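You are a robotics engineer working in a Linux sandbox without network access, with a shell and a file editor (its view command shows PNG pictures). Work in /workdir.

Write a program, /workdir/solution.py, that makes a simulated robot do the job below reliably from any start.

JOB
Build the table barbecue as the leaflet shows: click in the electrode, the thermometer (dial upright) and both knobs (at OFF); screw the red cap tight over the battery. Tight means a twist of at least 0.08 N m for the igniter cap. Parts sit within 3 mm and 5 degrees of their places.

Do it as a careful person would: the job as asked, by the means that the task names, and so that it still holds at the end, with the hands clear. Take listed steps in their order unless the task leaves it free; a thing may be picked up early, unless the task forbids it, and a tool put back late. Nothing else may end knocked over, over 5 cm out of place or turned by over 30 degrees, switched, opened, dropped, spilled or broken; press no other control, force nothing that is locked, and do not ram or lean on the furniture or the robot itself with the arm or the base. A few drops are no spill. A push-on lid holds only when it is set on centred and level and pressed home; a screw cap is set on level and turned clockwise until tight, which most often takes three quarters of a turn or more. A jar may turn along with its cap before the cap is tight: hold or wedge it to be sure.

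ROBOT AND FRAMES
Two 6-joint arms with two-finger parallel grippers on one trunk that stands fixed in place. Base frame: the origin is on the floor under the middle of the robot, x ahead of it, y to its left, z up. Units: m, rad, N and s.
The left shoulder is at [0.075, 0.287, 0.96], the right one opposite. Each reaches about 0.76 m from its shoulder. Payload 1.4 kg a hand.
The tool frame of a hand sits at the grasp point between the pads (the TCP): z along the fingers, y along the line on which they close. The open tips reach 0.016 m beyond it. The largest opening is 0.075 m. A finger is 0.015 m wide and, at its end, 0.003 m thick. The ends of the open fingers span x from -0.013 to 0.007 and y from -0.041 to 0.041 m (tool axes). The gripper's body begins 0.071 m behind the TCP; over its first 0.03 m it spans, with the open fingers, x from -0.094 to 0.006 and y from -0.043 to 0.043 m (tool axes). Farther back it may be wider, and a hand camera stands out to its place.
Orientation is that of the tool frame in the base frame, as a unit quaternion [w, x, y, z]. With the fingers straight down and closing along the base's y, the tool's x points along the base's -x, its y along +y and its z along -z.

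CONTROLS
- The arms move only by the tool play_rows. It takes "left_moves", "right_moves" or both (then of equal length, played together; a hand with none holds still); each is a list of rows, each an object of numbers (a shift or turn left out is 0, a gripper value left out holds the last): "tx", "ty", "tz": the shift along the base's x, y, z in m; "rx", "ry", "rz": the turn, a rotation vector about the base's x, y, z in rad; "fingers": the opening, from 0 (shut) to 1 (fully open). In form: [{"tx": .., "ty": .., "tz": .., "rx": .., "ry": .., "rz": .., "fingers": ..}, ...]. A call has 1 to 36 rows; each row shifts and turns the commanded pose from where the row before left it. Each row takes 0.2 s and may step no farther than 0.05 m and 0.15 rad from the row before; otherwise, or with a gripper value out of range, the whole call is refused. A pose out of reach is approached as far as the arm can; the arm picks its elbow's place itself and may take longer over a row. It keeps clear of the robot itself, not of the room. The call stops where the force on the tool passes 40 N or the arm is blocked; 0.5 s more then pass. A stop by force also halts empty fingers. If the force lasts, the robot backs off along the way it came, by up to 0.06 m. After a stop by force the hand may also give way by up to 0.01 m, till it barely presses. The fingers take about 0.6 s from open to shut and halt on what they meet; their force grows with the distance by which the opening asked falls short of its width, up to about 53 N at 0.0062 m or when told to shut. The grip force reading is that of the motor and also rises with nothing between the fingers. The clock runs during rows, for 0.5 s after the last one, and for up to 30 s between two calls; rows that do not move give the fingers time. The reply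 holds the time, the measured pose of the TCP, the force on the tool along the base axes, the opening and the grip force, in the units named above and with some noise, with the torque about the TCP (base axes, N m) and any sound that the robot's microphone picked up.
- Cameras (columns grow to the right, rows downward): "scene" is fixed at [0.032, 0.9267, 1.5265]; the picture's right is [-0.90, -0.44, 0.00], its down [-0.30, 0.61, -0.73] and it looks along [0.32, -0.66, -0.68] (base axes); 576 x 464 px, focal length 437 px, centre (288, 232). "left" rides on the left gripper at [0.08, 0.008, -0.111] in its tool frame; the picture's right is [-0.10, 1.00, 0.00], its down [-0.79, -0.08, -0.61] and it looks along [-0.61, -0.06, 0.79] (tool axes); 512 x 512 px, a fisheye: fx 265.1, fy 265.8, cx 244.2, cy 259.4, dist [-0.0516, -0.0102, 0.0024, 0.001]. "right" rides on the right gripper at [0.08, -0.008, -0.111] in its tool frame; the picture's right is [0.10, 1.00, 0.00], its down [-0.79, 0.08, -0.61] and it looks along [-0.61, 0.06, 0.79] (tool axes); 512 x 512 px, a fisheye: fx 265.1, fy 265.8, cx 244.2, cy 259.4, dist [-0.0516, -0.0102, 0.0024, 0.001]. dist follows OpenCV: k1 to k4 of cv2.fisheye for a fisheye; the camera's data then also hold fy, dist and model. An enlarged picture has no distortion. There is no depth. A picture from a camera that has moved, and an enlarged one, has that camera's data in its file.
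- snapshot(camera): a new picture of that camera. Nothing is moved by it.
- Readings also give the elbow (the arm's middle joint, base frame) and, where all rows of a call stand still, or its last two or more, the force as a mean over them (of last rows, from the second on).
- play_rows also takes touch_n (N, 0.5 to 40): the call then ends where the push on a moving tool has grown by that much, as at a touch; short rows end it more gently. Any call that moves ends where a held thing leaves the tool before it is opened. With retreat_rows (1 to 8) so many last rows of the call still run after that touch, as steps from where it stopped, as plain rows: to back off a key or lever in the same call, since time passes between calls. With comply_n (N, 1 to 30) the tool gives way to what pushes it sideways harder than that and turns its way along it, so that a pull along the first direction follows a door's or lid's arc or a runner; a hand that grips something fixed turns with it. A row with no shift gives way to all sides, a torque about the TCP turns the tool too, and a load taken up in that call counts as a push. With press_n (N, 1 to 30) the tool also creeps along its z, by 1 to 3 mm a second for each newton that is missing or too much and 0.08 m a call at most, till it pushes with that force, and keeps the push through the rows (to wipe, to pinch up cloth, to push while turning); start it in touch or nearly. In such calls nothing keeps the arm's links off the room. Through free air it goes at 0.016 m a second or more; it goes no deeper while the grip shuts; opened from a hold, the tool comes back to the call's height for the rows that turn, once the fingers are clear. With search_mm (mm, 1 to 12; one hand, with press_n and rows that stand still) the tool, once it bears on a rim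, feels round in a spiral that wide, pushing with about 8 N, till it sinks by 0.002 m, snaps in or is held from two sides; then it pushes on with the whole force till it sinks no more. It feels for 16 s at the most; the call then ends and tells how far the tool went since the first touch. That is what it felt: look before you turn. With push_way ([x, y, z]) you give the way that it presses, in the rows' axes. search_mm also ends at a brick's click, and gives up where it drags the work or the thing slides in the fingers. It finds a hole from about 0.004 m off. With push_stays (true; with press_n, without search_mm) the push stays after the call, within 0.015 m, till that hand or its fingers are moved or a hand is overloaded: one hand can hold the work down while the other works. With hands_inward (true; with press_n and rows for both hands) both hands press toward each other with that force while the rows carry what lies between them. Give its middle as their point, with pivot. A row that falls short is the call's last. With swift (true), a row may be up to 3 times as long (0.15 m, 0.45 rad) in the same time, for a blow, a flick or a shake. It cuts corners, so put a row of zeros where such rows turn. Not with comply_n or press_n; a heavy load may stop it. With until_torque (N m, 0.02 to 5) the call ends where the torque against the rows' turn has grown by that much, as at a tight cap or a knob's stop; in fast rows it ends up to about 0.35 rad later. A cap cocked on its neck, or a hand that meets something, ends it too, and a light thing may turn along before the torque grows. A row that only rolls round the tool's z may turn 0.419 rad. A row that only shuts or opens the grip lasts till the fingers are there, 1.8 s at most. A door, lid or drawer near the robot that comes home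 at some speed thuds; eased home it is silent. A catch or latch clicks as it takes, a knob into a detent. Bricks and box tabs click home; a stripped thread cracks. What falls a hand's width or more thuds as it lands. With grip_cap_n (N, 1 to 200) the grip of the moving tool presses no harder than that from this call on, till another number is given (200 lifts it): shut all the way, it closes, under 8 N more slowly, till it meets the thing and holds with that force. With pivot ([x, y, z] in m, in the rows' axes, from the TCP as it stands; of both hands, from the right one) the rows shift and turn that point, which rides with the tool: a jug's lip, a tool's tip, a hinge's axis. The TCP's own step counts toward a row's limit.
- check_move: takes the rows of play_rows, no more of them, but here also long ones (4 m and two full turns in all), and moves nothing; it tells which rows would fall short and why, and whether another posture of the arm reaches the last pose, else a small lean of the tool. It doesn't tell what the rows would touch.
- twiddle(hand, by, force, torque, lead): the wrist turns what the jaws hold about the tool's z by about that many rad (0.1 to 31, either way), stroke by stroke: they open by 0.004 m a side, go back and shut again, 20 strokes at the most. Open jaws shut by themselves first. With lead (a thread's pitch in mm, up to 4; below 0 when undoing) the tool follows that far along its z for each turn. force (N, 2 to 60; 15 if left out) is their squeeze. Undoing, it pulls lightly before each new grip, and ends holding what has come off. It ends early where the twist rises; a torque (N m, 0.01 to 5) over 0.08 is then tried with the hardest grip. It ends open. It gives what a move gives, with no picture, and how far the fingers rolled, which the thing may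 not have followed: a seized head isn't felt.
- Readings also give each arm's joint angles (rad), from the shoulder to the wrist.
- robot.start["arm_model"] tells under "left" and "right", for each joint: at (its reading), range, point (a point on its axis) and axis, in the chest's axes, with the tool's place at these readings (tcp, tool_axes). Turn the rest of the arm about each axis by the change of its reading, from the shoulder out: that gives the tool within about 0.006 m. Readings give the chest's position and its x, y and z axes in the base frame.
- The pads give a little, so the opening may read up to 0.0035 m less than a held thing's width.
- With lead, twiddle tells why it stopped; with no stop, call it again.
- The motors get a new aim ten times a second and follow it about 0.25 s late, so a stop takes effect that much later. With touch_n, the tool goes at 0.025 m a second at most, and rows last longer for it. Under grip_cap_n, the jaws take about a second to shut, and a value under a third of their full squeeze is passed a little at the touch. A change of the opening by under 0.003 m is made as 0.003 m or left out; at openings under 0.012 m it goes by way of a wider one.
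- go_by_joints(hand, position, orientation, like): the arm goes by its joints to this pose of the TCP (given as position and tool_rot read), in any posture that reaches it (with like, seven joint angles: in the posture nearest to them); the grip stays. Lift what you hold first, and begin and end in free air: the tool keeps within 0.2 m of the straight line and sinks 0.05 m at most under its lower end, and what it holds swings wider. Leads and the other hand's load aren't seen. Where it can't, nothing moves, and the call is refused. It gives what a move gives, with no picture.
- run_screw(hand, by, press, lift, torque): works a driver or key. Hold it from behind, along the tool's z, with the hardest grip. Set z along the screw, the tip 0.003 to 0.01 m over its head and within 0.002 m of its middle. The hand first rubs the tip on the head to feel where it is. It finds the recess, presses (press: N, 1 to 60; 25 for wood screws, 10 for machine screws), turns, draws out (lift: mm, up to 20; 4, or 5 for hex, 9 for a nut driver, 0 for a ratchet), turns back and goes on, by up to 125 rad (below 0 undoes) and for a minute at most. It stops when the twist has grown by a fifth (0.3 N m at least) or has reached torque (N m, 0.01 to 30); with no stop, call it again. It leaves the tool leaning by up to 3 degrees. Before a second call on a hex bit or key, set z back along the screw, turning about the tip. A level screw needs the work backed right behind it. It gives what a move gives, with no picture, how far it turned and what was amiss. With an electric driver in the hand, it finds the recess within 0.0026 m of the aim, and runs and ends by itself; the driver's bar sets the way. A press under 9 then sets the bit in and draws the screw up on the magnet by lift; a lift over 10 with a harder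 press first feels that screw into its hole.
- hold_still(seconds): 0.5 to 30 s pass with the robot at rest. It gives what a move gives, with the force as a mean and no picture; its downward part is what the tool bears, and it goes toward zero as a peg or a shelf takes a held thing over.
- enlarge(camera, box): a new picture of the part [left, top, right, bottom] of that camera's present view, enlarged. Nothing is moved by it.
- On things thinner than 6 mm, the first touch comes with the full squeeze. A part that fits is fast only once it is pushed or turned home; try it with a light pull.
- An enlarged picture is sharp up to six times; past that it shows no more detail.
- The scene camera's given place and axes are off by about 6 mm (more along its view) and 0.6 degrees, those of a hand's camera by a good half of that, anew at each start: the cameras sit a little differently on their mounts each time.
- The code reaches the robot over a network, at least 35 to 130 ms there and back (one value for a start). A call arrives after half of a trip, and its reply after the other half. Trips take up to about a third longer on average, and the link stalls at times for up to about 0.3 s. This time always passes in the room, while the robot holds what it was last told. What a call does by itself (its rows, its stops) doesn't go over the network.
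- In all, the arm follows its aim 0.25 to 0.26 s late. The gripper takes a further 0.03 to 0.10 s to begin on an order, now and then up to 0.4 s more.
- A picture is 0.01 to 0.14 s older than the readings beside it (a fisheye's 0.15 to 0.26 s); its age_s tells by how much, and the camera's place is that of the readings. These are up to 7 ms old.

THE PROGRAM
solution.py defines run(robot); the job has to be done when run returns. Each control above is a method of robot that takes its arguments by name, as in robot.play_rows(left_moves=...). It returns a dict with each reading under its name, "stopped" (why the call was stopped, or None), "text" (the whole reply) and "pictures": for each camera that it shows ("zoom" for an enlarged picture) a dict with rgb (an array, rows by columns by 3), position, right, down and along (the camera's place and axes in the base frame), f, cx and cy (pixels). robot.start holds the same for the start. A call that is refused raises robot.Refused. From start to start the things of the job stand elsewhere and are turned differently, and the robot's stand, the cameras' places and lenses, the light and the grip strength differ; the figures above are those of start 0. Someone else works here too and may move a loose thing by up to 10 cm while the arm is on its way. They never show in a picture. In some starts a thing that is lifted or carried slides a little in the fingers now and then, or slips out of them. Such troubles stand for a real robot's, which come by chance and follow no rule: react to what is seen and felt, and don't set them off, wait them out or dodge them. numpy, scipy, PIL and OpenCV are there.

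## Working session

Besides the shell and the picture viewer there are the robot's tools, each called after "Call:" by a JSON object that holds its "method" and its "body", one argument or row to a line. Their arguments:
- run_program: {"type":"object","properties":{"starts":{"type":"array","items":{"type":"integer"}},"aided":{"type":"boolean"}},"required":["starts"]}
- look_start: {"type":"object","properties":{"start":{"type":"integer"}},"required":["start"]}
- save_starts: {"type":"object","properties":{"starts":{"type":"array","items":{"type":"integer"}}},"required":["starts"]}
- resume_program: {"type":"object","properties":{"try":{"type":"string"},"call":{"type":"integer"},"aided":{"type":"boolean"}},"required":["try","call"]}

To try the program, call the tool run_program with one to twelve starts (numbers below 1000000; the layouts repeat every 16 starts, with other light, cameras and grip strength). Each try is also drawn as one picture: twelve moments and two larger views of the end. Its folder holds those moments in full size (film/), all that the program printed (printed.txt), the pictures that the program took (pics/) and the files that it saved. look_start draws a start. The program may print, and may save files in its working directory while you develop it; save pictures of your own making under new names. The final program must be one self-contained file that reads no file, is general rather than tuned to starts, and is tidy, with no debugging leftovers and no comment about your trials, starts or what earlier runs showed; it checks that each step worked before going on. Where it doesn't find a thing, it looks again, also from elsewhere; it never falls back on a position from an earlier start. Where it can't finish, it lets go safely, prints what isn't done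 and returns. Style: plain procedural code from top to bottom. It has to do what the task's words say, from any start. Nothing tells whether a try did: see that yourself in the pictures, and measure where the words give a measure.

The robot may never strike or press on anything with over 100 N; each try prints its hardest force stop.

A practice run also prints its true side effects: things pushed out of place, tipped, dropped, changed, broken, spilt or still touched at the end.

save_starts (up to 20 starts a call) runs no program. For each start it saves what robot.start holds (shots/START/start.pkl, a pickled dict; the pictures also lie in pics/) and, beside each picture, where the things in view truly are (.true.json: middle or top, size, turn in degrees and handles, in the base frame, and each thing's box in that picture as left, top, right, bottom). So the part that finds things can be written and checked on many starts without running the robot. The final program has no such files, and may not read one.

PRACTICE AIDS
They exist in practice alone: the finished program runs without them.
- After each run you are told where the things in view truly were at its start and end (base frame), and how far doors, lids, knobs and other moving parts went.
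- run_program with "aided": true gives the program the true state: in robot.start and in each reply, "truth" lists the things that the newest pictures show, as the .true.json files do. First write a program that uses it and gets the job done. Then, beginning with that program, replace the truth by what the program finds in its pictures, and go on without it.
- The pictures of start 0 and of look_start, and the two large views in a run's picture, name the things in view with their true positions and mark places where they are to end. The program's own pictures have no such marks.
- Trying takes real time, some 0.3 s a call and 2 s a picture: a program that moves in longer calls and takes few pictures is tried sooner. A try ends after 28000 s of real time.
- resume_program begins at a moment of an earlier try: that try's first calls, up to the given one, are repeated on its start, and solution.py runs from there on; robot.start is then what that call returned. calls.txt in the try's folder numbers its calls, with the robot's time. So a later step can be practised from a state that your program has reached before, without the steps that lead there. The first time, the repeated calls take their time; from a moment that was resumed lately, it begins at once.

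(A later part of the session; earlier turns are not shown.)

```bash
cd /workdir && cat src/g_motion.py src/j_plan.py
```

```text
# ---------------------------------------------------------------- moving an arm

RIG = {"heard": ""}
SLAB = shell([block(0, 0, 2000, 2000, -500, 0, "table")], 9000)
TRUNK = shell([block(30, 0, 135, 440, 760, 858, "hand"), block(-55, 0, 45, 45, 840, 1600, "hand")]
              + [lathe([(66, 840), (66, 1000)], "hand", 60, y, sides=12) for y in (-300, 300)], 9000)
CUPBOARD = shell([block(-95, -835, 160, 350, 453, 1200, "green"), block(-180, -835, 35, 330, 437, 453, "white"),
                  block(-275, -835, 20, 60, 480, 650, "steel")], 9000)
PARKED = {"left": pose(pointing(0.8), (0.22, 0.48, 0.97)), "right": pose(pointing(-0.8), (0.23, -0.49, 0.87))}


class Trouble(Exception):
    """A step did not go as planned."""


def call(control, **arguments):
    reply = getattr(RIG["robot"], control)(**arguments)
    note_readings(reply)
    RIG["heard"] += " " + (reply.get("heard") or "")
    return reply


def row_of(step):
    return dict(zip(("tx", "ty", "tz", "rx", "ry", "rz"), np.asarray(step, float).tolist()))


def play(hand, rows, **options):
    """Plays rows, in as many calls as it takes, and tells why they were stopped, if they were."""
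    for first in range(0, len(rows), 36):
        stopped = call("play_rows", **{hand + "_moves": rows[first:first + 36]}, **options)["stopped"]
        if stopped:
            ARMS[hand]["heading"] = np.zeros(6)
            return stopped
    return None


def set_fingers(hand, gap, squeeze=200, wait=1):
    play(hand, [{"fingers": float(np.clip(gap / WIDEST, 0, 1))}] + [{}] * wait, grip_cap_n=squeeze)


def drive(hand, path, pace=1.0, wait=1, gap=None, **options):
    """Goes through these true joint angles; each joint is led by as much as its friction holds it back."""
    arm, commands = ARMS[hand], []
    heading, before = arm["heading"], arm["heading"]
    for k, q in enumerate(path):
        if k:
            ahead = path[min(k + 3, len(path) - 1)] - path[k - 1]
            heading = np.where(abs(ahead) > 0.3 * FRICTION, np.sign(ahead), heading)
        commands.append(forward(hand, q - joint_errors(hand, q)[0] + (heading - before) * arm["friction"]))
    arm["heading"] = heading
    rows, last = [], commands[0]
    for T, following in zip(commands[1:], commands[2:] + [None]):
        if following is None or row_share(step_to(last, following)) > pace:
            step = step_to(last, T)
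            count = 1 + int(row_share(step) / pace)
            rows += [row_of(step / count)] * count
            last = T
    if gap is not None:
        rows[0] = dict(rows[0], fingers=min(gap / WIDEST, 1.0))
    return play(hand, rows + [{}] * wait, **options)


def row_share(step):
    return max(norm(step[:3]) / 0.045, norm(step[3:]) / 0.14)


def straight(hand, aim):
    """The joint angles along a straight line of the tool."""
    start = where(hand)
    step = step_to(start, aim)
    path = joints_for(hand, np.array([nudge(start, step * t) for t in np.linspace(0, 1, 2 + int(4 * row_share(step)))]))
    if np.isnan(path).any():
        raise Trouble("out of reach")
    return path


def glide(hand, aim, pace=0.5, **options):
    return drive(hand, straight(hand, aim), pace, **options)


def offset_to(hand, aim, points):
    """The shift that takes the middle of these points of the tool to where the aim puts it."""
    return (carry(aim, points) - carry(where(hand), points)).mean(0)


def shove(hand, points, move, wrist=(0, 0, 0)):
    """A short move of these points of the tool by the three big joints, while the wrist's joints turn as given.

    What a joint falls short by when it turns back teaches its friction."""
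    arm, q = ARMS[hand], true_joints(hand)
    J = joint_motion(hand, q, carry(where(hand), points).mean(0))[:3]
    step = np.r_[np.linalg.solve(J[:, :3], move - J[:, 3:] @ wrist), wrist]
    heading, before, force = arm["heading"], arm["encoders"], arm["force"]
    drive(hand, [q, q + step], 0.4, 2)
    if norm(arm["force"] - force) < 6:
        short = (step - arm["encoders"] + before) * arm["heading"] * (arm["heading"] * heading < 0)
        arm["friction"] = np.clip(arm["friction"] + 0.2 * short, 0.2 * FRICTION, 3 * FRICTION)


def wrist_turns(hand, aim, lean, twist):
    """What the wrist's joints have to turn by, leaving out what is within this lean, or this twist about the vertical."""
    q = true_joints(hand)
    step = straight(hand, aim)[-1] - q
    left = np.r_[0, 0, 0, np.where(abs(step[3:5]) < lean * np.array([1, 0.6]), step[3:5], 0), 0]
    about_vertical = joint_motion(hand, q, aim[:3, 3])[5]
    if abs(about_vertical[5]) > 0.4:
        step[5] += about_vertical @ left / about_vertical[5]
    return (step - left)[3:] * (1, 1, abs(step[5]) > twist)


def home_in(hand, aim, points, tolerance, lean=2 * DEG, twist=1.5 * DEG, tries=6):
    """Small corrections until the tool is at the aim; tells whether it was there already. Height counts less."""
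    for turn in range(tries):
        move, wrist = offset_to(hand, aim, points), wrist_turns(hand, aim, lean, twist)
        if norm(move * (1, 1, 0.35)) < tolerance and not wrist.any():
            return turn == 0
        shove(hand, points, move * np.interp(norm(move), (MM, 4 * MM), (0.7, 0.95)), 0.9 * wrist)
    return False


def lower(hand, aim, points, stride=0.0025):
    """Goes down in short strides that also take out the drift, till it is at the aim or comes to rest on something."""
    arm, stalls, behind, spent = ARMS[hand], 0, 0.0, np.zeros(2)
    free = arm["force"][2] + 3
    while stalls < 2 and arm["force"][2] < free + 4:
        move = offset_to(hand, aim, points)
        if move[2] > -0.7 * MM:
            return
        down = min(stride, 0.5 * MM - move[2])
        aside = (np.clip(spent + 0.6 * move[:2], -3 * MM, 3 * MM) - spent) * (stalls == 0)
        spent += aside
        level = raised(aim, -move[2] - down)
        wrist = wrist_turns(hand, level, 3 * DEG, 2 * DEG)
        bend = (straight(hand, level)[-1] - true_joints(hand))[3]
        if not wrist[0] and bend * arm["heading"][3] > 0:
            wrist[0] = np.clip(bend, -4.5 * down, 4.5 * down)
        shove(hand, points, np.r_[aside, -down], wrist)
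        sunk = offset_to(hand, aim, points)[2] - move[2]
        stalls = stalls + 1 if sunk < 0.4 * down else 0
        behind = max(behind + down - sunk, 0) * (sunk < 0.8 * down)
        if not behind:
            free = arm["force"][2]
    if behind > 2 * MM:
        shove(hand, points, (behind - 2 * MM) * UP)


def room_bodies():
    """The wall that the leaflet's stand is backed against, and the cupboard that hangs on it."""
    x, y, z = where("stand")[:3, 3]
    return [(SLAB, pose(rot_y(-np.pi / 2), (x + 0.06, y, z))), (CUPBOARD, shift(x, y, z))]


def obstacles(*apart):
    """All that stands in the room, but for these things and what the hands carry."""
    bodies = [(kind_of(name)["shell"], where(name)) for name in things() if name not in apart and not holder_of(name)]
    return bodies + room_bodies() + [(TRUNK, np.eye(4))]


def hand_body(hand):
    return hand_at(ARMS[hand]["gap"])["shell"], where(hand)


def arm_dots(hand, postures):
    """Dots on the hand, on what it carries and round the wrist and the forearm, for each posture."""
    dots = hand_at(ARMS[hand]["gap"])["shell"]["dots"][::2]
    load = load_of(hand)
    if load:
        held = kind_of(load)["shell"]["dots"]
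        dots = np.vstack([dots, carry(NODES[load]["T"], held[::1 + len(held) // 300])])
    ball = unit(np.array(list(itertools.product((-1, 0, 1), repeat=3)), float))[::2]
    result = []
    for q in postures:
        points, axes, T = arm_chain(hand, q)
        motor = points[4] - np.outer((0.03, 0.055), axes[4]) * SIDE[hand]
        result.append(np.vstack([carry(T, dots), forearm_points(hand, q), (motor[:, None] + 0.033 * ball).reshape(-1, 3)]))
    return np.array(result)


def route(hand, goal, margin):
    """Joint angles along a free way to this posture: direct, or else from two random trees that grow together."""
    start = true_joints(hand)
    bodies = obstacles() + [(SLAB, where("table")), hand_body(other(hand))]
    reach = np.array([0.5, 0.5, 0.4, 0.25, 0.2, 0.15])
    ends = [(q, clearance(arm_dots(hand, [q]), bodies)[0]) for q in (start, goal)]

    def between(a, b):
        return np.linspace(a, b, 2 + int(norm((b - a) * reach) / 0.01))

    def free(postures):
        needed = np.min([min(room * 0.75, room - MM) + 0.15 * norm((postures - q) * reach) for q, room in ends], 0)
        return (clearance(arm_dots(hand, postures), bodies, margin + MM) >= np.minimum(needed, margin)).all()

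    def open_way(a, b):
        postures = between(a, b)[1:]
        return all(free(postures[k::4]) for k in (2, 0, 1, 3) if k < len(postures))

    def over(q, height):
        """A posture with the tool at least this high, drawn in towards the shoulder if it has to be."""
        T = forward(hand, q)
        inward = unit((arm_base(hand) - T[:3, 3]) * (1, 1, 0))
        ups = joints_for(hand, np.array([shift(*inward * d) @ raised(T, max(height - T[2, 3], 0)) for d in np.arange(8) / 100]))
        return ups[np.argmax(np.minimum(arm_room(hand, ups), 0.06))]

    plain = [[start, goal]] + [[start, over(start, h), over(goal, h), goal] for h in table_height() + np.arange(0.08, 0.3, 0.04)]
    way = next((way for way in plain if arm_room(hand, np.array(way[1:])).min() > 0
                and all(open_way(a, b) for a, b in zip(way, way[1:]))), None)
    pick = np.random.default_rng(0)
    trees = [[[start]], [[goal]]]
    for turn in range(500):
        if way:
            break
        own, far = trees[turn % 2], trees[1 - turn % 2]
        towards = start + pick.random() * (goal - start) + pick.standard_normal(6) * 0.5 - (0, 0.3, 0, 0, 0, 0)
        branch = min(own, key=lambda chain: norm((chain[-1] - towards) * reach))
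        step = towards - branch[-1]
        q = branch[-1] + step * min(1, pick.choice((0.02, 0.06, 0.15)) / norm(step * reach))
        if arm_room(hand, q) > 0.04 and open_way(branch[-1], q):
            own.append(branch + [q])
            facing = min(far, key=lambda chain: norm((chain[-1] - q) * reach))
            if open_way(q, facing[-1]):
                way = (own[-1] + facing[::-1])[::-1 if turn % 2 else 1]
    if not way:
        if margin < 0.01:
            raise Trouble("no free way")
        return route(hand, goal, margin * 0.6)
    legs, k = [], 0
    while k < len(way) - 1:
        last = next(j for j in range(len(way) - 1, k, -1) if j == k + 1 or open_way(way[k], way[j]))
        legs.append(between(way[k], way[last]))
        k = last
    return legs


def arm_room(hand, q):
    return joint_room(q - ARMS[hand]["errors"][ZEROS])


def travel(hand, aim, alone=True, gap=None):
    """Takes the tool to a pose in free air; the other arm first gets out of the way."""
    if alone and norm(where(other(hand))[:3, 3] - PARKED[other(hand)][:3, 3]) > 0.04:
        travel(other(hand), PARKED[other(hand)], False)
    goal = joints_for(hand, aim)
    if arm_room(hand, goal) < 0:
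        raise Trouble("out of reach")
    for leg in route(hand, goal, 0.02):
        if drive(hand, leg, 0.6 if load_of(hand) else 0.9, 1, gap):
            raise Trouble("the arm met something on its way")
    if row_share(step_to(where(hand), aim)) > 0.6:
        raise Trouble("the arm fell short")


# ---------------------------------------------------------------- choosing hands and grips

NEVER = 1e3
REGRIP = 2.0


def alike(facts, T):
    """The poses in which a thing has the same shape as in T; a round thing on its side keeps its y axis level."""
    if facts["turns"] == ROUND and abs(T[2, 2]) < 0.9:
        level = np.arctan2(T[2, 1], T[2, 0])
        return np.array([T @ spin(level), T @ spin(level + np.pi)])
    return np.array([T @ spin(2 * np.pi * k / facts["turns"]) for k in range(facts["turns"])])


def lift_at(T):
    """How far a thing at this pose is raised straight up before it travels."""
    x, y, z = carry(inverse(where("firebox")), T[:3, 3])
    return max(0.13 - z, 0.035 * (z > 0.12), 0.02) if abs(x) < 0.13 and abs(y) < 0.085 else 0.03


def reach_costs(tools, lift):
    """For each hand, what it costs to hold its tool at each of these poses and lifted from it."""
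    costs = []
    for hand in HANDS:
        low, high = joints_for(hand, tools), joints_for(hand, raised(tools, lift))
        room = np.minimum(arm_room(hand, low), arm_room(hand, high))
        cost = np.where(room > 0.05, (np.maximum(0.25 - room, 0) / 0.14) ** 2, NEVER)
        fine = cost < NEVER
        if fine.any():
            dots = forearm_points(hand, high[fine])
            cost[fine] += crowding(clearance(dots, room_bodies(), 0.05) - 0.012, 0.03)
            cost[fine] += 3 * (clearance(dots[:, :3] + 0.1 * UP, room_bodies()) < 0.005)
        costs.append(cost)
    return np.array(costs)


def crowding(room, plenty):
    return np.where(room > 0.6 * MM, 3 * (np.maximum(plenty - room, 0) / plenty) ** 2, NEVER)


def hand_crowding(tools, gap, bodies):
    """What it costs to have the hand at these poses, or a little over them, among these bodies."""
    dots = hand_at(gap)["shell"]["dots"]
    steps = np.array([tools, raised(tools, 0.012)])
    tips = dots[:, 2] > -0.03
    return (crowding(clearance(carry(steps, dots[tips]), bodies, 4 * MM).min(0), 4 * MM)
            + crowding(clearance(carry(steps, dots[~tips]), bodies, 10 * MM).min(0) - MM, 9 * MM))


def hold_costs(ways, widths, poses, bodies=None):
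    """What it costs each hand to hold a thing in each way at each pose; without bodies, only the table is minded."""
    tools = poses[None] @ ways[:, None]
    costs = np.zeros((2,) + tools.shape[:2])
    for width in np.unique(widths):
        same = widths == width
        hull = hand_at(width + 7 * MM)["hull"]
        heights = tools[same][..., 2, :3] @ hull.T + tools[same][..., 2, 3:] - table_height()
        costs[:, same] = np.where(heights.min(-1) > 0.5 * MM,
                                  crowding(heights[..., hull[:, 2] < -0.03].min(-1) - MM, 9 * MM), NEVER)
        worth = same[:, None] & (costs[0] < NEVER)
        costs[:, worth] += reach_costs(tools[worth], lift_at(poses[0]))
        worth &= costs.min(0) < NEVER
        if bodies is not None and worth.any():
            costs[:, worth] += hand_crowding(tools[worth], width + 7 * MM, bodies)
    return costs


def spare_spots(name):
    """Free poses where a thing can be set down for a new grip, as (host, pose in it, price)."""
    facts = kind_of(name)
    area = ConvexHull(RIG["tabletop"]).equations
    grid = np.array([(x, y) for x in np.arange(0.24, 0.56, 0.025) for y in np.arange(-0.22, 0.6, 0.025)])
    grid = grid[(grid @ area[:, :2].T + area[:, 2]).max(1) < -0.01]
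    favourite = (0.4, 0.5) if name == "hood" else (0.36, 0)
    bodies, spots, dots = obstacles(name), [], facts["shell"]["dots"][::3]
    for rest in facts["rests"]:
        if rest[2, 2] < -0.9:
            continue
        for yaw in np.arange(0, 360 / facts["turns"] if rest[2, 2] > 0.9 else 360, 15) * DEG:
            poses = np.array([shift(x, y, 0) @ spin(yaw) @ rest for x, y in grid])
            points = carry(where("table") @ poses, dots)
            inside = -(points[..., :2] @ area[:, :2].T + area[:, 2]).max((1, 2))
            room = np.minimum(clearance(points, bodies, 0.04), inside + 0.025)
            price = 2 * (1 - room / 0.04) ** 2 + (norm(grid - favourite) / 0.25) ** 2 + NEVER * (room < 0.01)
            for _ in range(6):
                best = price.argmin()
                if price[best] < NEVER:
                    spots.append(("table", poses[best], price[best]))
                price = np.where(norm(grid - grid[best]) < 0.045, NEVER, price)
    if name == "electrode":
        spots += [("firebox", shift(x * MM, -0.13, 0.095), 0.0) for x in (-108, -45, 45, 108)]
    return spots


def plan_move(name, host, seats):
    """Chooses the hand, the way to hold the thing and where to take it: to a seat, or to a spot for a new grip."""
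    facts, held, bodies = kind_of(name), holder_of(name), obstacles(name)
    ways, points, widths, own = facts["tools"], facts["points"], facts["widths"], facts["costs"]
    if held:
        node = NODES[name]
        ways, points = np.vstack([ways, inverse(node["T"])[None]]), np.vstack([points, node["point"]])
        widths, own = np.r_[widths, node["width"]], np.r_[own, NEVER]
        starts, first = where(name)[None], np.full((2, len(ways), 1), NEVER)
        first[HANDS.index(held), -1] = 0
    else:
        starts = alike(facts, where(name))
        first = hold_costs(ways, widths, starts, bodies) + own[:, None]
    goals = np.vstack([alike(facts, seat) for seat in seats])
    last = hold_costs(ways, widths, where(host) @ goals, bodies)
    stops = [dict(host=host, poses=goals, costs=last, price=0.0, exact=True)]

    def best_way():
        """The cheapest chain of grips: its cost, its first hand and way, and its stops."""
        at = np.array([stop["costs"].min(2).ravel() for stop in stops])
        onward = np.r_[0, np.full(len(stops) - 1, NEVER)]
        for _ in range(2 * (len(stops) > 1)):
            leaving = at + np.tile(own, 2) + (at + onward[:, None]).min(0)
            onward[1:] = leaving.min(1)[1:] + [stop["price"] + REGRIP for stop in stops[1:]]
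        total = at + onward[:, None] + first.min(2).ravel()
        stop, grip = np.unravel_index(total.argmin(), total.shape)
        chain = [stop]
        while chain[-1] and len(chain) < 3:
            chain.append((at + onward[:, None])[:, leaving[chain[-1]].argmin()].argmin())
        return total.min(), divmod(grip, len(ways)), [stops[k] for k in chain]

    cost, (side, way), chain = best_way()
    if cost > REGRIP + 1 and first.min() < NEVER and last.min() < NEVER:
        for spot_host, T, price in spare_spots(name):
            poses = alike(facts, T)
            stops.append(dict(host=spot_host, poses=poses, costs=hold_costs(ways, widths, where(spot_host) @ poses),
                              price=price, exact=False))
        for _ in range(80):
            cost, (side, way), chain = best_way()
            if cost >= NEVER or all(stop["exact"] for stop in chain):
                break
            for stop in chain:
                if not stop["exact"]:
                    stop.update(exact=True, costs=hold_costs(ways, widths, where(stop["host"]) @ stop["poses"], bodies))
    turn = inverse(where(name)) @ starts[first[side, way].argmin()]
    return dict(hand=HANDS[side], tool=turn @ ways[way], point=carry(turn, points[way]), width=widths[way], cost=cost,
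                host=chain[0]["host"], pose=chain[0]["poses"][chain[0]["costs"][side, way].argmin()] @ inverse(turn),
                seated=chain[0] is stops[0])
```

```bash
cd /workdir && cat src/k_handle.py dev/rt.py dev/core.py dev/truth.py dev/fake.py lg
```

```text
# ---------------------------------------------------------------- taking and laying down

ON_TABLE = doubt(3, 0, 0, 3)
SEATED = doubt(1, 1, 1, 1)


def look_at(name, hand):
    """A wide picture for the surroundings and the thing; whether it is where it is believed to be."""
    lens = picture(hand)
    observe("firebox", lens)
    return observe(name, lens)


def look_closely(name, hand):
    return observe(name, picture(hand, corners_of(name)))


def opening_for(name, plan):
    """The widest opening, up to the usual one, that the neighbours leave room for."""
    tools, bodies = (where(name) @ plan["tool"])[None], obstacles(name)
    gaps = plan["width"] + np.linspace(kind_of(name)["slack"], 7 * MM, 4)
    return gaps[np.argmin([hand_crowding(tools, gap, bodies)[0] + 0.15 * k for k, gap in enumerate(gaps)])]


def way_out(hand, T, lift, gap, name):
    """Two poses that lead from T into the open: a little up, then up and aside if there is more room that way."""
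    dots, bodies = hand_at(gap)["shell"]["dots"], obstacles(name)
    if holder_of(name):
        dots = np.vstack([dots, carry(NODES[name]["T"], kind_of(name)["shell"]["dots"][::2])])
    first = raised(T, min(lift, 0.012))
    asides = [(0, 0)] + [(r * np.cos(a), r * np.sin(a)) for r in (0.008, 0.018) for a in np.arange(8) * np.pi / 4]
    ends = np.array([shift(x, y, lift) @ T for x, y in asides])
    room = np.minimum(clearance(carry(ends, dots), bodies, 0.012), clearance(carry((first + ends) / 2, dots), bodies, 0.012))
    reach = np.minimum(arm_room(hand, joints_for(hand, ends)), 0.1)
    return first, ends[np.argmax(room + 0.2 * reach - 0.25 * norm(np.array(asides)))]


def take(name, plan):
    hand, gap = plan["hand"], opening_for(name, plan)
    pad = carry(inverse(plan["tool"]), plan["point"])[None]

    def approach():
        T = where(name) @ plan["tool"]
        return (T,) + way_out(hand, T, lift_at(where(name)), gap, name)

    travel(hand, approach()[2], gap=gap)
    if not any([look_at(name, hand), look_closely(name, hand)]):
        raise Trouble("it is not where it was")
    home_in(hand, approach()[2], pad, 2.5 * MM, tries=3)
    glide(hand, approach()[1], 0.2, wait=2)
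    look_closely(name, hand)
    T, low, high = approach()
    home_in(hand, low, pad, 1.2 * MM, 3 * DEG, 2 * DEG, 3)
    lower(hand, T, pad, 0.004)
    set_fingers(hand, 0, kind_of(name)["squeeze"])
    if abs(ARMS[hand]["gap"] - plan["width"]) > 5 * MM:
        set_fingers(hand, gap)
        glide(hand, low, 0.2, wait=0)
        glide(hand, high)
        raise Trouble("the fingers missed it")
    lift = lift_at(where(name))
    note_grip(name, hand, plan)
    for T in way_out(hand, where(hand), lift, ARMS[hand]["gap"], name):
        glide(hand, T, 0.25, wait=2)
    check_load(name, picture(hand, corners_of(name)))


def note_grip(name, hand, plan):
    """The jaws centre and square what they hold; it can still slide and turn between the pads."""
    T = inverse(where(hand)) @ where(name)
    point = carry(T, plan["point"]) * (1, 0, 1)
    R = rot(np.cross(T[:3, :3] @ plan["tool"][:3, 1], (0, 1, 0))) @ T[:3, :3]
    T = pose(R, point - R @ plan["point"])
    arm = lever(T[:3, 3] - point)
    set_node(name, hand, T, arm @ np.diag([MM, 0.5 * MM, MM, 1.5 * DEG, 2 * DEG, 1.5 * DEG]), point=plan["point"],
             width=plan["width"], wander=arm @ np.diag([2 * MM, 0.3 * MM, 2 * MM, DEG, 4 * DEG, DEG]))


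def check_load(name, lens):
    hand = holder_of(name)
    if ARMS[hand]["gap"] < NODES[name]["width"] - 6 * MM:
        raise Trouble("it slipped out")
    if observe(name, lens) is False and not observe(name, lens, 3):
        raise Trouble("it has shifted in the fingers")


def let_go(name, host, slack):
    hand = holder_of(name)
    reparent(name, host)
    set_fingers(hand, NODES[name]["width"] + slack)
    loosen(name, SEATED)
    NODES[name]["wander"] = SEATED
    for T in way_out(hand, where(hand), lift_at(where(name)), ARMS[hand]["gap"], name):
        glide(hand, T, 0.15, wait=2)


def tool_for(name, host, seat, height):
    """The tool's pose that holds the thing this high over a seat in the host's frame."""
    return raised(where(host) @ seat, height) @ inverse(NODES[name]["T"])


def set_down(name, host, seat):
    """Stands the held thing on a flat place."""
    hand = holder_of(name)
    travel(hand, tool_for(name, host, seat, 0.03))
    lens = picture(hand)
    observe("firebox", lens)
    check_load(name, lens)
    foot = NODES[name]["T"][None, :3, 3]
    home_in(hand, tool_for(name, host, seat, 0.03), foot, 3 * MM, tries=2)
    glide(hand, tool_for(name, host, seat, 0.007), 0.2, wait=2)
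    lower(hand, tool_for(name, host, seat, -0.008), foot, 0.002)
    let_go(name, host, 9 * MM)
    T = NODES[name]["T"]
    T = pose(rot(np.cross(T[:3, :3] @ seat[2, :3], UP)) @ T[:3, :3], (T[0, 3], T[1, 3], seat[2, 3]))
    set_node(name, host, T, doubt(3, 0.1, 0.1, 3), wander=ON_TABLE)
    if not look_at(name, hand):
        raise Trouble("it is not where it was put")


def seating(places, gate, home, twist, press=0, depth=-4):
    """Where a part goes in its host's frame (mm); the height over that at which it is lined up, the height under which
    it has found its way in and the height to aim at; how exactly it has to be turned; the force that clicks it home."""
    return dict(seats=[shift(*np.array(place) * MM) for place in places], gate=gate * MM, home=home * MM,
                depth=depth * MM, twist=twist * DEG, press=press)


SEATS = {
    "electrode": seating([(-52, 0, 39.3)], 13.5, 5.5, 3, 20),
    "cup": seating([(0, 1.1, 29.5)], 12, 4, 0.7),
    "burner": seating([(80, 0, 41), (-80, 0, 41)], 14, 4, 0.5),
    "tent": seating([(0, 0, 72), (80, 0, 72), (-80, 0, 72)], 29, 4, 0.5),
    "grate": seating([(-63, 0, 97.5), (63, 0, 97.5)], 24, 4, 0.4),
    "knob": seating([(-80, -122, 95.5), (80, -122, 95.5)], 17.5, 7, 0.8, 20),
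    "battery": seating([(0, -122, 62)], 41.5, 25, 3, depth=3),
    "cap": seating([(0, -122, 92)], 24, 12, 3),
    "hood": seating([(0, 0, 108)], 15, 4, 0.5),
    "thermometer": seating([(0, -38, 45)], 28, 20, 1, 20),
}
PROBES = MM * np.array([(0, 0), (0, 0), (1.3, 0), (-1.3, 0), (0, 1.3), (0, -1.3), (2.5, 0), (-2.5, 0)])


def host_of(name):
    return "hood" if name == "thermometer" else "firebox"


def look_at_seat(name, seat):
    hand, host = holder_of(name), host_of(name)
    lens = picture(hand)
    observe(host, lens)
    check_load(name, lens)
    if NODES[name]["kind"] in ("electrode", "knob", "battery", "cap", "thermometer"):
        lens = picture(hand, np.vstack([corners_of(name), carry(where(host) @ seat, [(0.02, 0.02, 0), (-0.02, -0.02, 0)])]))
        observe(host, lens)
        check_load(name, lens)


def line_up(name, seat, height, tolerance, lean):
    """Looks and corrects in turn until the held part is over its seat."""
    hand, twist = holder_of(name), SEATS[NODES[name]["kind"]]["twist"]
    for _ in range(2):
        look_at_seat(name, seat)
        if home_in(hand, tool_for(name, host_of(name), seat, height), NODES[name]["T"][None, :3, 3], tolerance, lean, twist):
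            return


def seat_error(name, seat):
    return step_to(seat, inverse(where(host_of(name))) @ where(name))


def feed_in(name, seat):
    """Lowers the held part into its seat; where it comes to rest on a rim, it is lifted and tried a little aside."""
    hand, host, rule = holder_of(name), host_of(name), SEATS[NODES[name]["kind"]]
    lift = max(lift_at(where(host) @ seat), rule["gate"] + 0.008)
    travel(hand, tool_for(name, host, seat, lift))
    line_up(name, seat, lift, 2 * MM, 1.2 * DEG)
    glide(hand, tool_for(name, host, seat, rule["gate"] + MM), 0.2, wait=2)
    across = (inverse(where(host)) @ where(hand))[:2, 1]
    for ahead, aside in PROBES:
        tried = shift(*aside * across + ahead * across[::-1] * (1, -1), 0) @ seat
        line_up(name, tried, rule["gate"], 0.65 * MM, 2.5 * DEG)
        foot = NODES[name]["T"][None, :3, 3]
        lower(hand, tool_for(name, host, tried, rule["depth"]), foot)
        look_at_seat(name, seat)
        height = seat_error(name, seat)[2]
        if height < rule["home"]:
            return
        if height < rule["gate"] - 7 * MM:
            glide(hand, raised(where(hand), rule["gate"] + 5 * MM - height), 0.1)
            glide(hand, tool_for(name, host, seat, rule["gate"] + MM), 0.1)
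        else:
            shove(hand, foot, max(rule["gate"] - height, 3 * MM) * UP)
    raise Trouble("it does not go in")


def press_home(name, seat):
    hand, force = holder_of(name), SEATS[NODES[name]["kind"]]["press"]
    for push in (force, 1.5 * force):
        RIG["heard"] = ""
        play(hand, [{}] * 15, press_n=push, push_way=[0, 0, -1])
        play(hand, [{}] * 6, press_n=1, push_way=[0, 0, -1])
        look_at_seat(name, seat)
        if "snap" in RIG["heard"]:
            return
    raise Trouble("it does not click")


def put_in(name, seat):
    hand = holder_of(name)
    feed_in(name, seat)
    if SEATS[NODES[name]["kind"]]["press"]:
        press_home(name, seat)
    let_go(name, host_of(name), 7 * MM)
    look_at(name, hand)
    look_closely(name, hand)


def fit_part(name, seats):
    for _ in range(4):
        plan = plan_move(name, host_of(name), seats)
        if plan["cost"] >= NEVER:
            raise Trouble("no way to hold it")
        if not holder_of(name):
            take(name, plan)
        if plan["seated"]:
            return put_in(name, plan["pose"])
        set_down(name, plan["host"], plan["pose"])


import glob,pickle,time,sys,json,traceback,os
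for _f in sorted(glob.glob('/workdir/src/[a-z]_*.py')): exec(compile(open(_f).read(),_f,'exec'))
exec(open('/workdir/dev/truth.py').read())
np.set_printoptions(precision=1,suppress=True,linewidth=170)
DEV=dict(calls=0,t=0,truth={},depth=0,pic=0,t0=time.time(),seat=None)
def log(*a):
    with open('log.txt','a') as f: print(f"{DEV['calls']:4d} {DEV['t']:5.0f}"+' '*DEV['depth'],*a,file=f)
def fmt(s): return ' '.join(f'{v:.1f}' for v in s[:3]/MM)+' |'+' '.join(f'{v:.1f}' for v in s[3:]/DEG)
class Proxy:
    def __init__(s,r): s.r=r;s.start=r.start;s.Refused=r.Refused
    def __getattr__(s,n):
        def f(**k):
            rep=getattr(s.r,n)(**k);DEV['calls']+=1;DEV['t']=rep.get('time_s',DEV['t']);DEV['last']=rep
            if rep.get('truth'): DEV['truth']=rep['truth']
            DEV.setdefault('rec',[]).append((DEV['calls'],n,k,{a:b for a,b in rep.items() if a not in('pictures','truth')}))
            if n not in('snapshot','enlarge'):
                h=k.get('hand') or ('left' if 'left_moves' in k else 'right');ex={a:b for a,b in k.items() if 'moves' not in a}
                odd={a:b for a,b in rep.items() if not a.startswith(('left_','right_','chest','stops so','stopped in','hardest')) and 'joints allow' not in a and a not in('text','pictures','time_s','truth') and b}
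                DEV['odd']={a:str(b)[:70] for a,b in odd.items() if a!='stopped'};odd={a:str(b)[:90] for a,b in odd.items()}
                if not DEV.get('quiet'): log('.',n[:4],h[0],len(k.get(h+'_moves',[])),ex or '',np.array(rep[h+'_position'])*1000,'F',np.round(rep.get(h+'_mean force',rep[h+'_force']),1),'g',rep[h+'_finger_gap'],odd or '')
            return rep
        return f
def traced(name,show=lambda *a,**k:'',after=None):
    g=globals();f=g[name]
    def w(*a,**k):
        log(name.upper(),show(*a,**k));DEV['depth']+=1
        try:
            r=f(*a,**k)
            if after: after(r,*a,**k)
            return r
        except Trouble as e: log('TROUBLE',name,e);raise
        finally: DEV['depth']-=1
    g[name]=w
_picture=picture
def flush_picture():
    l=DEV.pop('lens',None)
    if l is None: return
    os.makedirs('ov',exist_ok=True);C=l['C']
    im=l['rgb'].copy();sc=1.5 if 'dist' in l else 1.0
    im=cv2.resize(im,None,fx=sc,fy=sc,interpolation=cv2.INTER_CUBIC)
    for u,col in l['marks']:
        u=(u*sc).astype(int);im[u[:,1],u[:,0]]=col
    if 'dist' in l: im=im[30:560,40:710]
    cv2.imwrite(f"ov/{l['n']:04d}.png",im[...,::-1])
    pickle.dump(l['state'],open(f"ov/{l['n']:04d}.pkl",'wb'))
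def state(): return pickle.dumps(dict(NODES=NODES,ARMS={h:{k:(v if k!='lens' else {a:b for a,b in v.items() if a not in('rgb','tones')}) for k,v in a.items()} for h,a in ARMS.items()},BELIEF=BELIEF,RIG={k:v for k,v in RIG.items() if k not in('robot','views')}))
def picture(hand,around=None):
    flush_picture();l=_picture(hand,around);l['n']=DEV['calls']
    DEV['lens']=dict(l,C=where(hand+' camera'),marks=[],state=(dict(l,truth=DEV['truth']),state()));return l
_sight=sight
def sight(*a,**k):
    DEV['fit']=r=_sight(*a,**k);return r
_observe=observe
def observe(name,lens,*a,**k):
    cam=lens['hand']+' camera';before=inverse(where(cam))@where(name);r=_observe(name,lens,*a,**k);f=DEV['fit'];C=where(cam)
    if r is not None:
        log('see',name,lens.get('n'),'W' if 'dist' in lens else 'Z',r,f"{f['score']:.2f} {f['count']}",fmt(step_to(C@before,where(name))))
        if DEV.get('lens',{}).get('n')==lens.get('n'):
            B=inverse(C);e=edge_points(lens,kind_of(name)['mesh'],B@where(name),[(m,B@S) for m,S in in_the_way(name)],3)
            DEV['lens']['marks'].append((e['pixel'],(255,0,0) if not r else (255,255,0) if name in('firebox',) else (255,0,255)))
    return r
def true_rel(name,host):
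    T={}
    for n in(name,host):
        c=[t for t in DEV['truth'] if truth_kind(t)==NODES[n]['kind']]
        if not c: return None
        T[n]=min((truth_pose(t) for t in c),key=lambda A:norm(A[:3,3]-(inverse(where('table'))@where(n))[:3,3]))
    return inverse(T[host])@T[name]
def tell(name,seat):
    T=true_rel(name,host_of(name))
    log('SEAT',name,'believed',fmt(seat_error(name,seat)),' true','' if T is None else f"{(T[:3,3]-seat[:3,3])/MM} tilt {tilt_of(T)/DEG:.0f} yaw {wrap(yaw_of(T)-yaw_of(seat))/DEG:.0f}")
def save(tag):
    log('friction',*[ARMS[h]['friction']/DEG*10 for h in HANDS]);flush_picture();os.makedirs('st',exist_ok=True);open(f"st/{DEV['calls']}.pkl",'wb').write(state());log('SAVE',tag,f"real {time.time()-DEV['t0']:.0f}")
def restore(path):
    d=pickle.load(open(path,'rb'))
    for k,v in d.items(): globals()[k].update(v)
    DEV['calls']=int(os.path.basename(path)[:-4])
traced('travel',lambda h,T,*a,**k:f'{h} {np.round(T[:3,3]*1000)} tilt {180-tilt_of(T)/DEG:.0f}')
traced('take',lambda n,p:f"{n} {p['hand']} cost {p['cost']:.1f}",lambda r,n,p:(log('held',fmt(step_to(inverse(p['tool']),NODES[n]['T']))),save('took '+n)))
traced('set_down',lambda n,h,s:f'{n} {h} {s[:3,3]*1000}',lambda r,n,*a:save('down '+n))
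traced('put_in',lambda n,s:n,lambda r,n,s:(tell(n,s),save('put '+n)))
traced('look_at_seat',lambda n,s:'',lambda r,n,s:tell(n,s))
traced('let_go',lambda n,*a:n)
def _wrap_aim(name):
    f=globals()[name]
    def w(hand,aim,points,*a,**k):
        old=DEV.get('aim');DEV['aim']=aim;c=DEV['calls'];b=offset_to(hand,aim,points);DEV['depth']+=2
        try: r=f(hand,aim,points,*a,**k)
        finally: DEV['depth']-=2;DEV['aim']=old
        log(name,DEV['calls']-c,'calls',-b/MM,'->',-offset_to(hand,aim,points)/MM,'rot',step_to(aim,where(hand))[3:]/DEG);return r
    globals()[name]=w
_wrap_aim('home_in');_wrap_aim('lower')
_shove=shove
def shove(hand,points,move,wrist=(0,0,0)):
    DEV['quiet']=True;p=carry(where(hand),points).mean(0);_shove(hand,points,move,wrist);DEV['quiet']=False;aim=DEV.get('aim')
    log('>',move/MM,*(['w',np.array(wrist)/DEG] if any(wrist) else []),'did',(carry(where(hand),points).mean(0)-p)/MM,*(['at',-offset_to(hand,aim,points)/MM] if aim is not None else []),'F',ARMS[hand]['force'],DEV['odd'] or '')
def aided_start(robot,s):
    begin_belief(robot.start);enter_truth(all_truth(s),s,2)
    for h in HANDS: log('fingers',h,find_own_fingers(h,dict(ARMS[h]['lens'],hand=h)))
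    for i,(h,x,y,turn) in enumerate([('left',-.24,0,0),('left',-.37,-.13,-.4),('left',-.36,.28,0),('left',-.22,-.02,-.9),('right',-.25,-.05,.3),('right',-.36,-.2,0),('right',-.17,-.26,0)]):
        travel(h,view_of(h,carry(where('stand'),np.array([x,y,.03])),turn));l=picture(h)
        observe('firebox',l,1,16 if i in(0,4) else 5)
        for k in('grate','hood','cap','knob','cup','tent'):
            for n in things(k): observe(n,l)
        log('fingers',h,find_own_fingers(h,l))
    for h in HANDS: log(h,ARMS[h]['errors'][:9]/DEG,fmt(step_to(ARMS[h]['mount'],NODES[h+' camera']['T'])))
    save('survey')
def dev_run(robot,job):
    RIG['robot']=Proxy(robot);describe_kinds()
    try: job(RIG['robot'])
    except Exception: log(traceback.format_exc());print(traceback.format_exc()[-60:])
    finally: flush_picture();pickle.dump(DEV.get('rec'),open('rec.pkl','wb'))
def layout(): return int(os.getcwd().split('start')[-1].split('_')[0])%16
import os
os.environ['OPENBLAS_NUM_THREADS']='1'
import glob,pickle,time,sys,json
for _f in sorted(glob.glob('/workdir/src/[a-y]_*.py')): exec(compile(open(_f).read(),_f,'exec'))
np.set_printoptions(precision=4,suppress=True,linewidth=170)
def cpose(p): return pose(Rotation.from_matrix(np.array([p['right'],p['down'],p['along']]).T).as_matrix(),p['position'])
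def draw(lens,bodies,sc=1.5,others=(),col=(255,0,255),crop=None,sp=3):
    im=cv2.resize(lens['rgb'],None,fx=sc,fy=sc,interpolation=cv2.INTER_CUBIC)
    for i,(m,T) in enumerate(bodies):
        e=edge_points(lens,m,T,[b for j,b in enumerate(bodies) if j!=i]+list(others),sp)
        for u in e['pixel']:
            x,y=(u*sc).astype(int);im[y,x]=col
            if sc>1.4: im[y-1:y+1,x-1:x+1]=col
    return im
def sheet(ims,cols,out='/workdir/v/a.png',labels=None):
    h=max(i.shape[0] for i in ims);w=max(i.shape[1] for i in ims);M=np.zeros((h*((len(ims)+cols-1)//cols),w*cols,3),np.uint8)
    for k,i in enumerate(ims):
        i=np.ascontiguousarray(i)
        if labels: cv2.putText(i,str(labels[k]),(3,14),0,.45,(255,255,0))
        M[k//cols*h:k//cols*h+i.shape[0],k%cols*w:k%cols*w+i.shape[1]]=i
    cv2.imwrite(out,M[...,::-1])
def refine(build,p,groups,fixed=(),iters=8,scan=3.0,prior=2.0,pose_sd=(0.004,0.02),verbose=True,sp=4):
    """groups: dicts with views [(lens,C)], T, others; refines shape p and each T"""
    p=dict(p);keys=[k for k in p if k not in fixed];K=len(keys)
    for it in range(iters):
        M={}
        for arg in {v[2:] for g in groups for v in g['views']}:
            m=build(p,*arg);M[arg]=m,np.stack([(build({**p,k:p[k]+0.01},*arg)['points']-m['points'])/0.01 for k in keys],-1)
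        data=[]
        for g in groups:
            Js,Jp,pl,st=[],[],[],[]
            for lens,C,*arg in g['views']:
                m,dV=M[tuple(arg)]
                B=inverse(C);e=edge_points(lens,m,B@g['T'],[(a,B@S) for a,S in g.get('others',[])],sp)
                if len(e['P'])<5: continue
                J=pixel_motion(lens,e,C,g['T'][:3,3]);a,b=m['edges'][e['edge'],:2].T;s=e['share'][:,None,None]
                Js.append(np.einsum('ij,ijk->ik',J[:,:3]@g['T'][:3,:3],dV[a]*(1-s)+dV[b]*s));Jp.append(J)
                f=nearby_edges(lens,e,int(np.clip(np.median(norm(J[:,:3]))*scan*MM+3,6,40)),8);pl.append(f[0]);st.append(f[1])
            data.append([np.vstack(x) for x in (Js,Jp,pl,st)])
        Js=np.vstack([d[0] for d in data]);pl=np.vstack([d[2] for d in data]);st=np.vstack([d[3] for d in data])
        dp=np.zeros(K);cur=np.zeros(len(Js))
        if it<iters-2:
            for k in np.random.permutation(K):
                i=np.flatnonzero(abs(Js[:,k])>0.05)
                if len(i)<10: continue
                ts=np.linspace(-scan,scan,25)
                sc=[(st[i]*np.exp(-.5*((pl[i]-(cur[i]+Js[i,k]*t)[:,None])/1.2)**2)).max(1).mean()-0.002*t*t for t in ts]
                dp[k]=ts[np.argmax(sc)];cur+=Js[:,k]*dp[k]
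        dx=[np.zeros(6) for g in groups];W=np.diag(1/np.repeat(pose_sd,3)**2)
        for wd in (1.8,1.4,1.1,1,1):
            H=np.eye(K)/prior**2*10;r=np.zeros(K);back=[];tot=[]
            for (A,B,pl,st),x,g in zip(data,dx,groups):
                mt=st*np.exp(-.5*((pl-(A@dp+B@x)[:,None])/wd)**2);j=mt.argmax(1);w=mt[np.arange(len(j)),j];aim=pl[np.arange(len(j)),j];tot.append(w.mean())
                Hb=np.linalg.inv(B.T*w@B+g.get('W',W));AB=A.T*w@B;rb=B.T@(w*aim)
                H+=A.T*w@A-AB@Hb@AB.T;r+=A.T@(w*aim)-AB@Hb@rb;back.append((Hb,AB,rb))
            dp=np.linalg.solve(H,r);dx=[Hb@(rb-AB.T@dp) for Hb,AB,rb in back]
        for k,d in zip(keys,dp): p[k]=round(float(p[k]+d),2)
        for g,x,t in zip(groups,dx,tot): g['T']=nudge(g['T'],x);g['score']=t
        if verbose: print(it,round(np.mean(tot),3),round(min(tot),2),round(abs(dp).max(),2),end=' | ')
    print();print('dict('+','.join(f'{k}={v:g}' for k,v in p.items())+')')
    return p

def rpose(r,h): return pose(Rotation.from_quat(r[h+'_tool_rot'],scalar_first=True).as_matrix(),r[h+'_position'])
def camspread(C,T,dp=0.005,dr=0.03): return np.block([[np.eye(3)*dp,-skew(T[:3,3]-C[:3,3])*dr],[np.zeros((3,3)),np.eye(3)*dr]])

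def reset():
    NODES.clear();BELIEF['cov']=np.zeros((0,0))
    for h in HANDS: ARMS[h].clear();ARMS[h].update(errors=np.zeros(18),heading=np.zeros(6),friction=FRICTION)
def read_of(h,q): return shift(*-ARMS[h]['errors'][FOOT])@forward(h,q)
def replay(l):
    h=l['hand'];ARMS[h]['gap']=l['gap'];note_pose(h,read_of(h,l['q']))
    if 'other' in l: note_pose(other(h),read_of(other(h),l['other']))
def load_ov(run,n):
    l,st=pickle.load(open(glob.glob(f'/workdir/runs/{run}*')[0]+f'/ov/{n:04d}.pkl','rb'))
    for k,v in pickle.loads(st).items(): globals()[k].update(v)
    return l,where(l['hand']+' camera')
def crop_of(l,C,name_or_pts,bodies=(),size=600,gamma=.7,pad=8):
    u=project(l,carry(inverse(C),corners_of(name_or_pts) if isinstance(name_or_pts,str) else name_or_pts));m=(u.max(0)+u.min(0))/2;h=np.ptp(u,axis=0).max()/2+pad;s=size/2/h
    im=cv2.warpAffine(l['rgb'],np.array([[s,0,size/2-s*m[0]+s/2-.5],[0,s,size/2-s*m[1]+s/2-.5]]),(size,size),flags=cv2.INTER_CUBIC);im=(255*(im/255)**gamma).astype(np.uint8);B=inverse(C)
    for i,(ms,T) in enumerate(bodies):
        e=edge_points(l,ms,B@T,[(a,B@S) for j,(a,S) in enumerate(bodies) if j!=i],max(5/s,1))
        for x,y in ((e['pixel']-m)*s+size/2).astype(int):
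            if 0<x<size and 0<y<size: im[y-1:y+1,x-1:x+1]=(255,0,255)
    return im
ROOM={0:(.716,.203),1:(.766,.253),2:(.766,.253),3:(.766,.203),4:(.766,.203),5:(.716,.103),6:(.616,.253),7:(.716,.203),8:(.766,.203),9:(.666,.203),10:(.716,.203),11:(.716,.253),12:(.666,.253),13:(.716,.153),14:(.716,.253),15:(.716,.203)}
STAND={0:(.232,.028),1:(.257,.013),2:(.28,.02),3:(.243,-.015),4:(.261,-.03),5:(.22,.003),6:(.209,.008),7:(.287,-.02),8:(.25,.013),9:(.218,.02),10:(.222,-.018),11:(.241,.036),12:(.252,.002),13:(.248,-.026),14:(.233,.024),15:(.24,-.018)}
def all_truth(s):
    T={}
    for f in glob.glob(f'/workdir/shots/{s%16}/pics/*.true.json'):
        for t in json.load(open(f))['things']: T[t['name'],tuple(t['centre'])]=t
    return list(T.values())
def truth_kind(t): return {'tube':'burner','block':'rack'}.get(t['name'].split()[-1],t['name'].split()[-1])
def truth_pose(t):
    k=truth_kind(t);T=pose(rot_z(t['yaw']*DEG),[*t['centre'][:2],t['foot_top_z'][0]-.74])
    if k=='firebox': T=T@shift(0,.0305,0)
    if k=='knob': T=T@shift(0,-.001,0)
    if k in('electrode','thermometer','battery'): T=pose(rot_z(t['yaw']*DEG)@rot_y(t['tilt']*DEG),np.array(t['centre'])-[0,0,.74])@shift(0,0,-t['size'][2]/2)
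    return T
def enter_truth(tr,s,sd=1):
    cnt={}
    for t in tr:
        k=truth_kind(t);cnt[k]=cnt.get(k,0)+1;n=k+(f' {cnt[k]}' if k in('burner','tent','grate','knob') else '')
        set_node(n,'table',truth_pose(t),doubt(sd,.1,.05,sd),kind=k,wander=ON_TABLE if k!='firebox' else doubt(1.5,0,0,.7))
        if k=='firebox': set_node('stand','table',shift(*ROOM[s%16],0),doubt(8,0,0,.5),kind='stand',wander=doubt(0,0,0,0))
    RIG['tabletop']=np.array(ROOM[s%16])+[(x,y) for x in(-.485,.06) for y in(-.49,.49)]
# kinematic stand-in for the robot: checks plans and routes offline
import os;os.environ['OPENBLAS_NUM_THREADS']='1'
os.makedirs('/tmp/fake',exist_ok=True)
exec(open('/workdir/dev/rt.py').read())
class Fake:
    Refused=Exception
    def __init__(s,st): s.start=st;s.t=0;s.T={h:pose(Rotation.from_quat(st[h+'_tool_rot'],scalar_first=True).as_matrix(),st[h+'_position']) for h in HANDS};s.g={h:.075 for h in HANDS};s.low=(1,'')
    def play_rows(s,left_moves=(),right_moves=(),**o):
        stop=None
        for h,rows in zip(HANDS,(left_moves,right_moves)):
            for r in rows:
                st=np.array([r.get(k,0) for k in('tx','ty','tz','rx','ry','rz')]);assert norm(st[:3])<=.05 and norm(st[3:])<=.15
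                s.T[h]=nudge(s.T[h],st);s.t+=.2
                if 'fingers' in r: s.g[h]=r['fingers']*.075 or DEV['width']
                if joint_room(joints_for(h,s.T[h]))<0: print('LIMIT',h,joints_for(h,s.T[h]))
        rep=dict(stopped=stop,time_s=s.t)
        for h in HANDS:
            rep.update({h+'_position':s.T[h][:3,3],h+'_tool_rot':Rotation.from_matrix(s.T[h][:3,:3]).as_quat(scalar_first=True),h+'_joint angles':np.insert(joints_for(h,s.T[h]),2,0),h+'_finger_gap':s.g[h],h+'_force':[0,0,0],h+'_wrist_torque':[0,0,0],h+'_gripper_force':0})
        return rep
FRICTION[:]=1e-9
def picture(h,around=None): return dict(hand=h)
def observe(*a,**k): return True
def save(t): pass
def tell(*a): pass
_take=take
def take(n,p): DEV['width']=p['width'];DEV['w']+=p['hand'][0];_take(n,p)
def fake_start(s):
    os.chdir('/tmp/fake');open('log.txt','w');st=pickle.load(open(f'/workdir/shots/{s}/start.pkl','rb'));RIG['robot']=Proxy(Fake(st));NODES.clear();BELIEF['cov']=np.zeros((0,0));begin_belief(st);enter_truth(all_truth(s),s)
if __name__=='__main__':
    describe_kinds();only=[a for a in sys.argv[1:] if not a.isdigit()]
    for s in [int(a) for a in sys.argv[1:] if a.isdigit()]:
        fake_start(s);o=[]
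        for k in SEATS:
            for n,seat in zip(things(k),SEATS[k]['seats']):
                t=time.time();DEV['w']=''
                try:
                    if not only or k in only: fit_part(n,[seat]);o.append(f"{n[:3]}:{DEV['w']}"+(f'({time.time()-t:.0f}s)' if time.time()-t>15 else ''))
                except Trouble as e: o.append(f"{n}:{DEV['w']} **{e}**")
                set_node(n,host_of(n),seat,SEATED)
        print(s,' '.join(o),f"robot {DEV['t']:.0f}s",flush=True)
#!/bin/bash
# lg RUN [from] [to] : condensed log
f=$(ls -d /workdir/runs/$1*|head -1)/log.txt
awk -v a=${2:-0} -v b=${3:-99999} '($1+0>=a && $1+0<=b) || $1 !~ /^[0-9]+$/' $f | sed 's/  */ /g; s/\[ /[/g; s/ \]/]/g' | cut -c1-${W:-150}
```

Call:
{"method": "run_program", "body": {
  "starts": [6,12],
  "aided": true
}}

```text
start 6: the program ran to its end; ended at 321 s after 233 calls; force stops 0; side effects: tg grate0 is still touched; picture: runs/028_start6/film.png
truly, at the start (base frame, m): barbecue firebox middle [0.407, 0.254, 0.799], turned -93.0 degrees; foil grease cup middle [0.275, 0.046, 0.751], turned -91.0 degrees; burner tube middle [0.502, -0.158, 0.751], turned -83.0 degrees; burner tube middle [0.477, -0.216, 0.751], turned 89.0 degrees; flame tent middle [0.424, 0.066, 0.751], turned -93.0 degrees; flame tent middle [0.49, -0.011, 0.751], turned -89.0 degrees; flame tent middle [0.419, -0.092, 0.751], turned -84.0 degrees; half grate middle [0.257, 0.632, 0.747], turned -90.0 degrees; half grate middle [0.253, 0.483, 0.747], turned -90.0 degrees; igniter battery middle [0.244, -0.126, 0.765], turned 52.0 degrees; barbecue hood middle [0.445, 0.563, 0.793], turned -90.0 degrees; spark electrode middle [0.298, -0.041, 0.755], turned -88.0 degrees; burner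 knob middle [0.229, -0.045, 0.752], turned -112.0 degrees; burner knob middle [0.192, -0.163, 0.752], turned -11.0 degrees; igniter cap middle [0.186, -0.22, 0.752], turned 52.0 degrees; hood thermometer middle [0.304, -0.203, 0.752], turned -159.0 degrees
truly, at the end (base frame, m): barbecue firebox middle [0.407, 0.254, 0.799], turned -93.0 degrees; foil grease cup middle [0.438, 0.253, 0.781], turned -93.0 degrees; burner tube middle [0.502, -0.158, 0.751], turned -83.0 degrees; burner tube middle [0.477, -0.216, 0.751], turned 89.0 degrees; flame tent middle [0.49, -0.011, 0.751], turned -89.0 degrees; flame tent middle [0.419, -0.092, 0.751], turned -84.0 degrees; half grate middle [0.447, 0.315, 0.865], turned -92.0 degrees; half grate middle [0.253, 0.483, 0.747], turned -90.0 degrees; igniter battery middle [0.244, -0.126, 0.765], turned 52.0 degrees; barbecue hood middle [0.445, 0.563, 0.793], turned -90.0 degrees; spark electrode middle [0.44, 0.305, 0.795], turned -98.0 degrees; burner knob middle [0.229, -0.045, 0.752], turned -112.0 degrees; burner knob middle [0.192, -0.163, 0.752], turned -11.0 degrees; igniter cap middle [0.186, -0.22, 0.752], turned 52.0 degrees; hood thermometer middle [0.304, -0.203, 0.752], turned -159.0 degrees; leaflet middle [0.632, 0.253, 0.975], turned -90.0 degrees
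("it does not go in")
<run_path>.Trouble: it does not go in

start 12: the program ran to its end; ended at 71 s after 40 calls; force stops 0; side effects: none; picture: runs/028_start12/film.png
truly, at the start (base frame, m): barbecue firebox middle [0.416, 0.261, 0.799], turned -95.0 degrees; foil grease cup middle [0.326, 0.051, 0.751], turned -98.0 degrees; burner tube middle [0.535, -0.154, 0.751], turned -97.0 degrees; burner tube middle [0.482, -0.213, 0.751], turned 86.0 degrees; flame tent middle [0.47, 0.067, 0.751], turned -86.0 degrees; flame tent middle [0.497, -0.021, 0.751], turned -88.0 degrees; flame tent middle [0.49, -0.089, 0.751], turned -90.0 degrees; half grate middle [0.286, 0.632, 0.747], turned -91.0 degrees; half grate middle [0.303, 0.483, 0.747], turned -90.0 degrees; igniter battery middle [0.689, -0.152, 0.765], turned 146.0 degrees; barbecue hood middle [0.495, 0.563, 0.793], turned -90.0 degrees; spark electrode middle [0.353, -0.019, 0.746], turned -79.0 degrees; burner knob middle [0.283, -0.062, 0.752], turned -57.0 degrees; burner knob middle [0.246, -0.144, 0.752], turned -138.0 degrees; igniter cap middle [0.253, 0.156, 0.752], turned 85.0 degrees; hood thermometer middle [0.338, -0.217, 0.758], turned -65.0 degrees
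truly, at the end (base frame, m): barbecue firebox middle [0.416, 0.261, 0.799], turned -95.0 degrees; foil grease cup middle [0.326, 0.051, 0.751], turned -98.0 degrees; burner tube middle [0.535, -0.154, 0.751], turned -97.0 degrees; burner tube middle [0.482, -0.213, 0.751], turned 86.0 degrees; flame tent middle [0.47, 0.067, 0.751], turned -86.0 degrees; flame tent middle [0.497, -0.021, 0.751], turned -88.0 degrees; flame tent middle [0.49, -0.089, 0.751], turned -90.0 degrees; half grate middle [0.286, 0.632, 0.747], turned -91.0 degrees; half grate middle [0.303, 0.483, 0.747], turned -90.0 degrees; igniter battery middle [0.689, -0.152, 0.765], turned 146.0 degrees; barbecue hood middle [0.495, 0.563, 0.793], turned -90.0 degrees; spark electrode middle [0.353, -0.019, 0.746], turned -79.0 degrees; burner knob middle [0.285, -0.061, 0.752], turned -57.0 degrees; burner knob middle [0.246, -0.144, 0.752], turned -138.0 degrees; igniter cap middle [0.253, 0.156, 0.752], turned 85.0 degrees; hood thermometer middle [0.338, -0.217, 0.758], turned -65.0 degrees
ngers missed it")
<run_path>.Trouble: the fingers missed it
```

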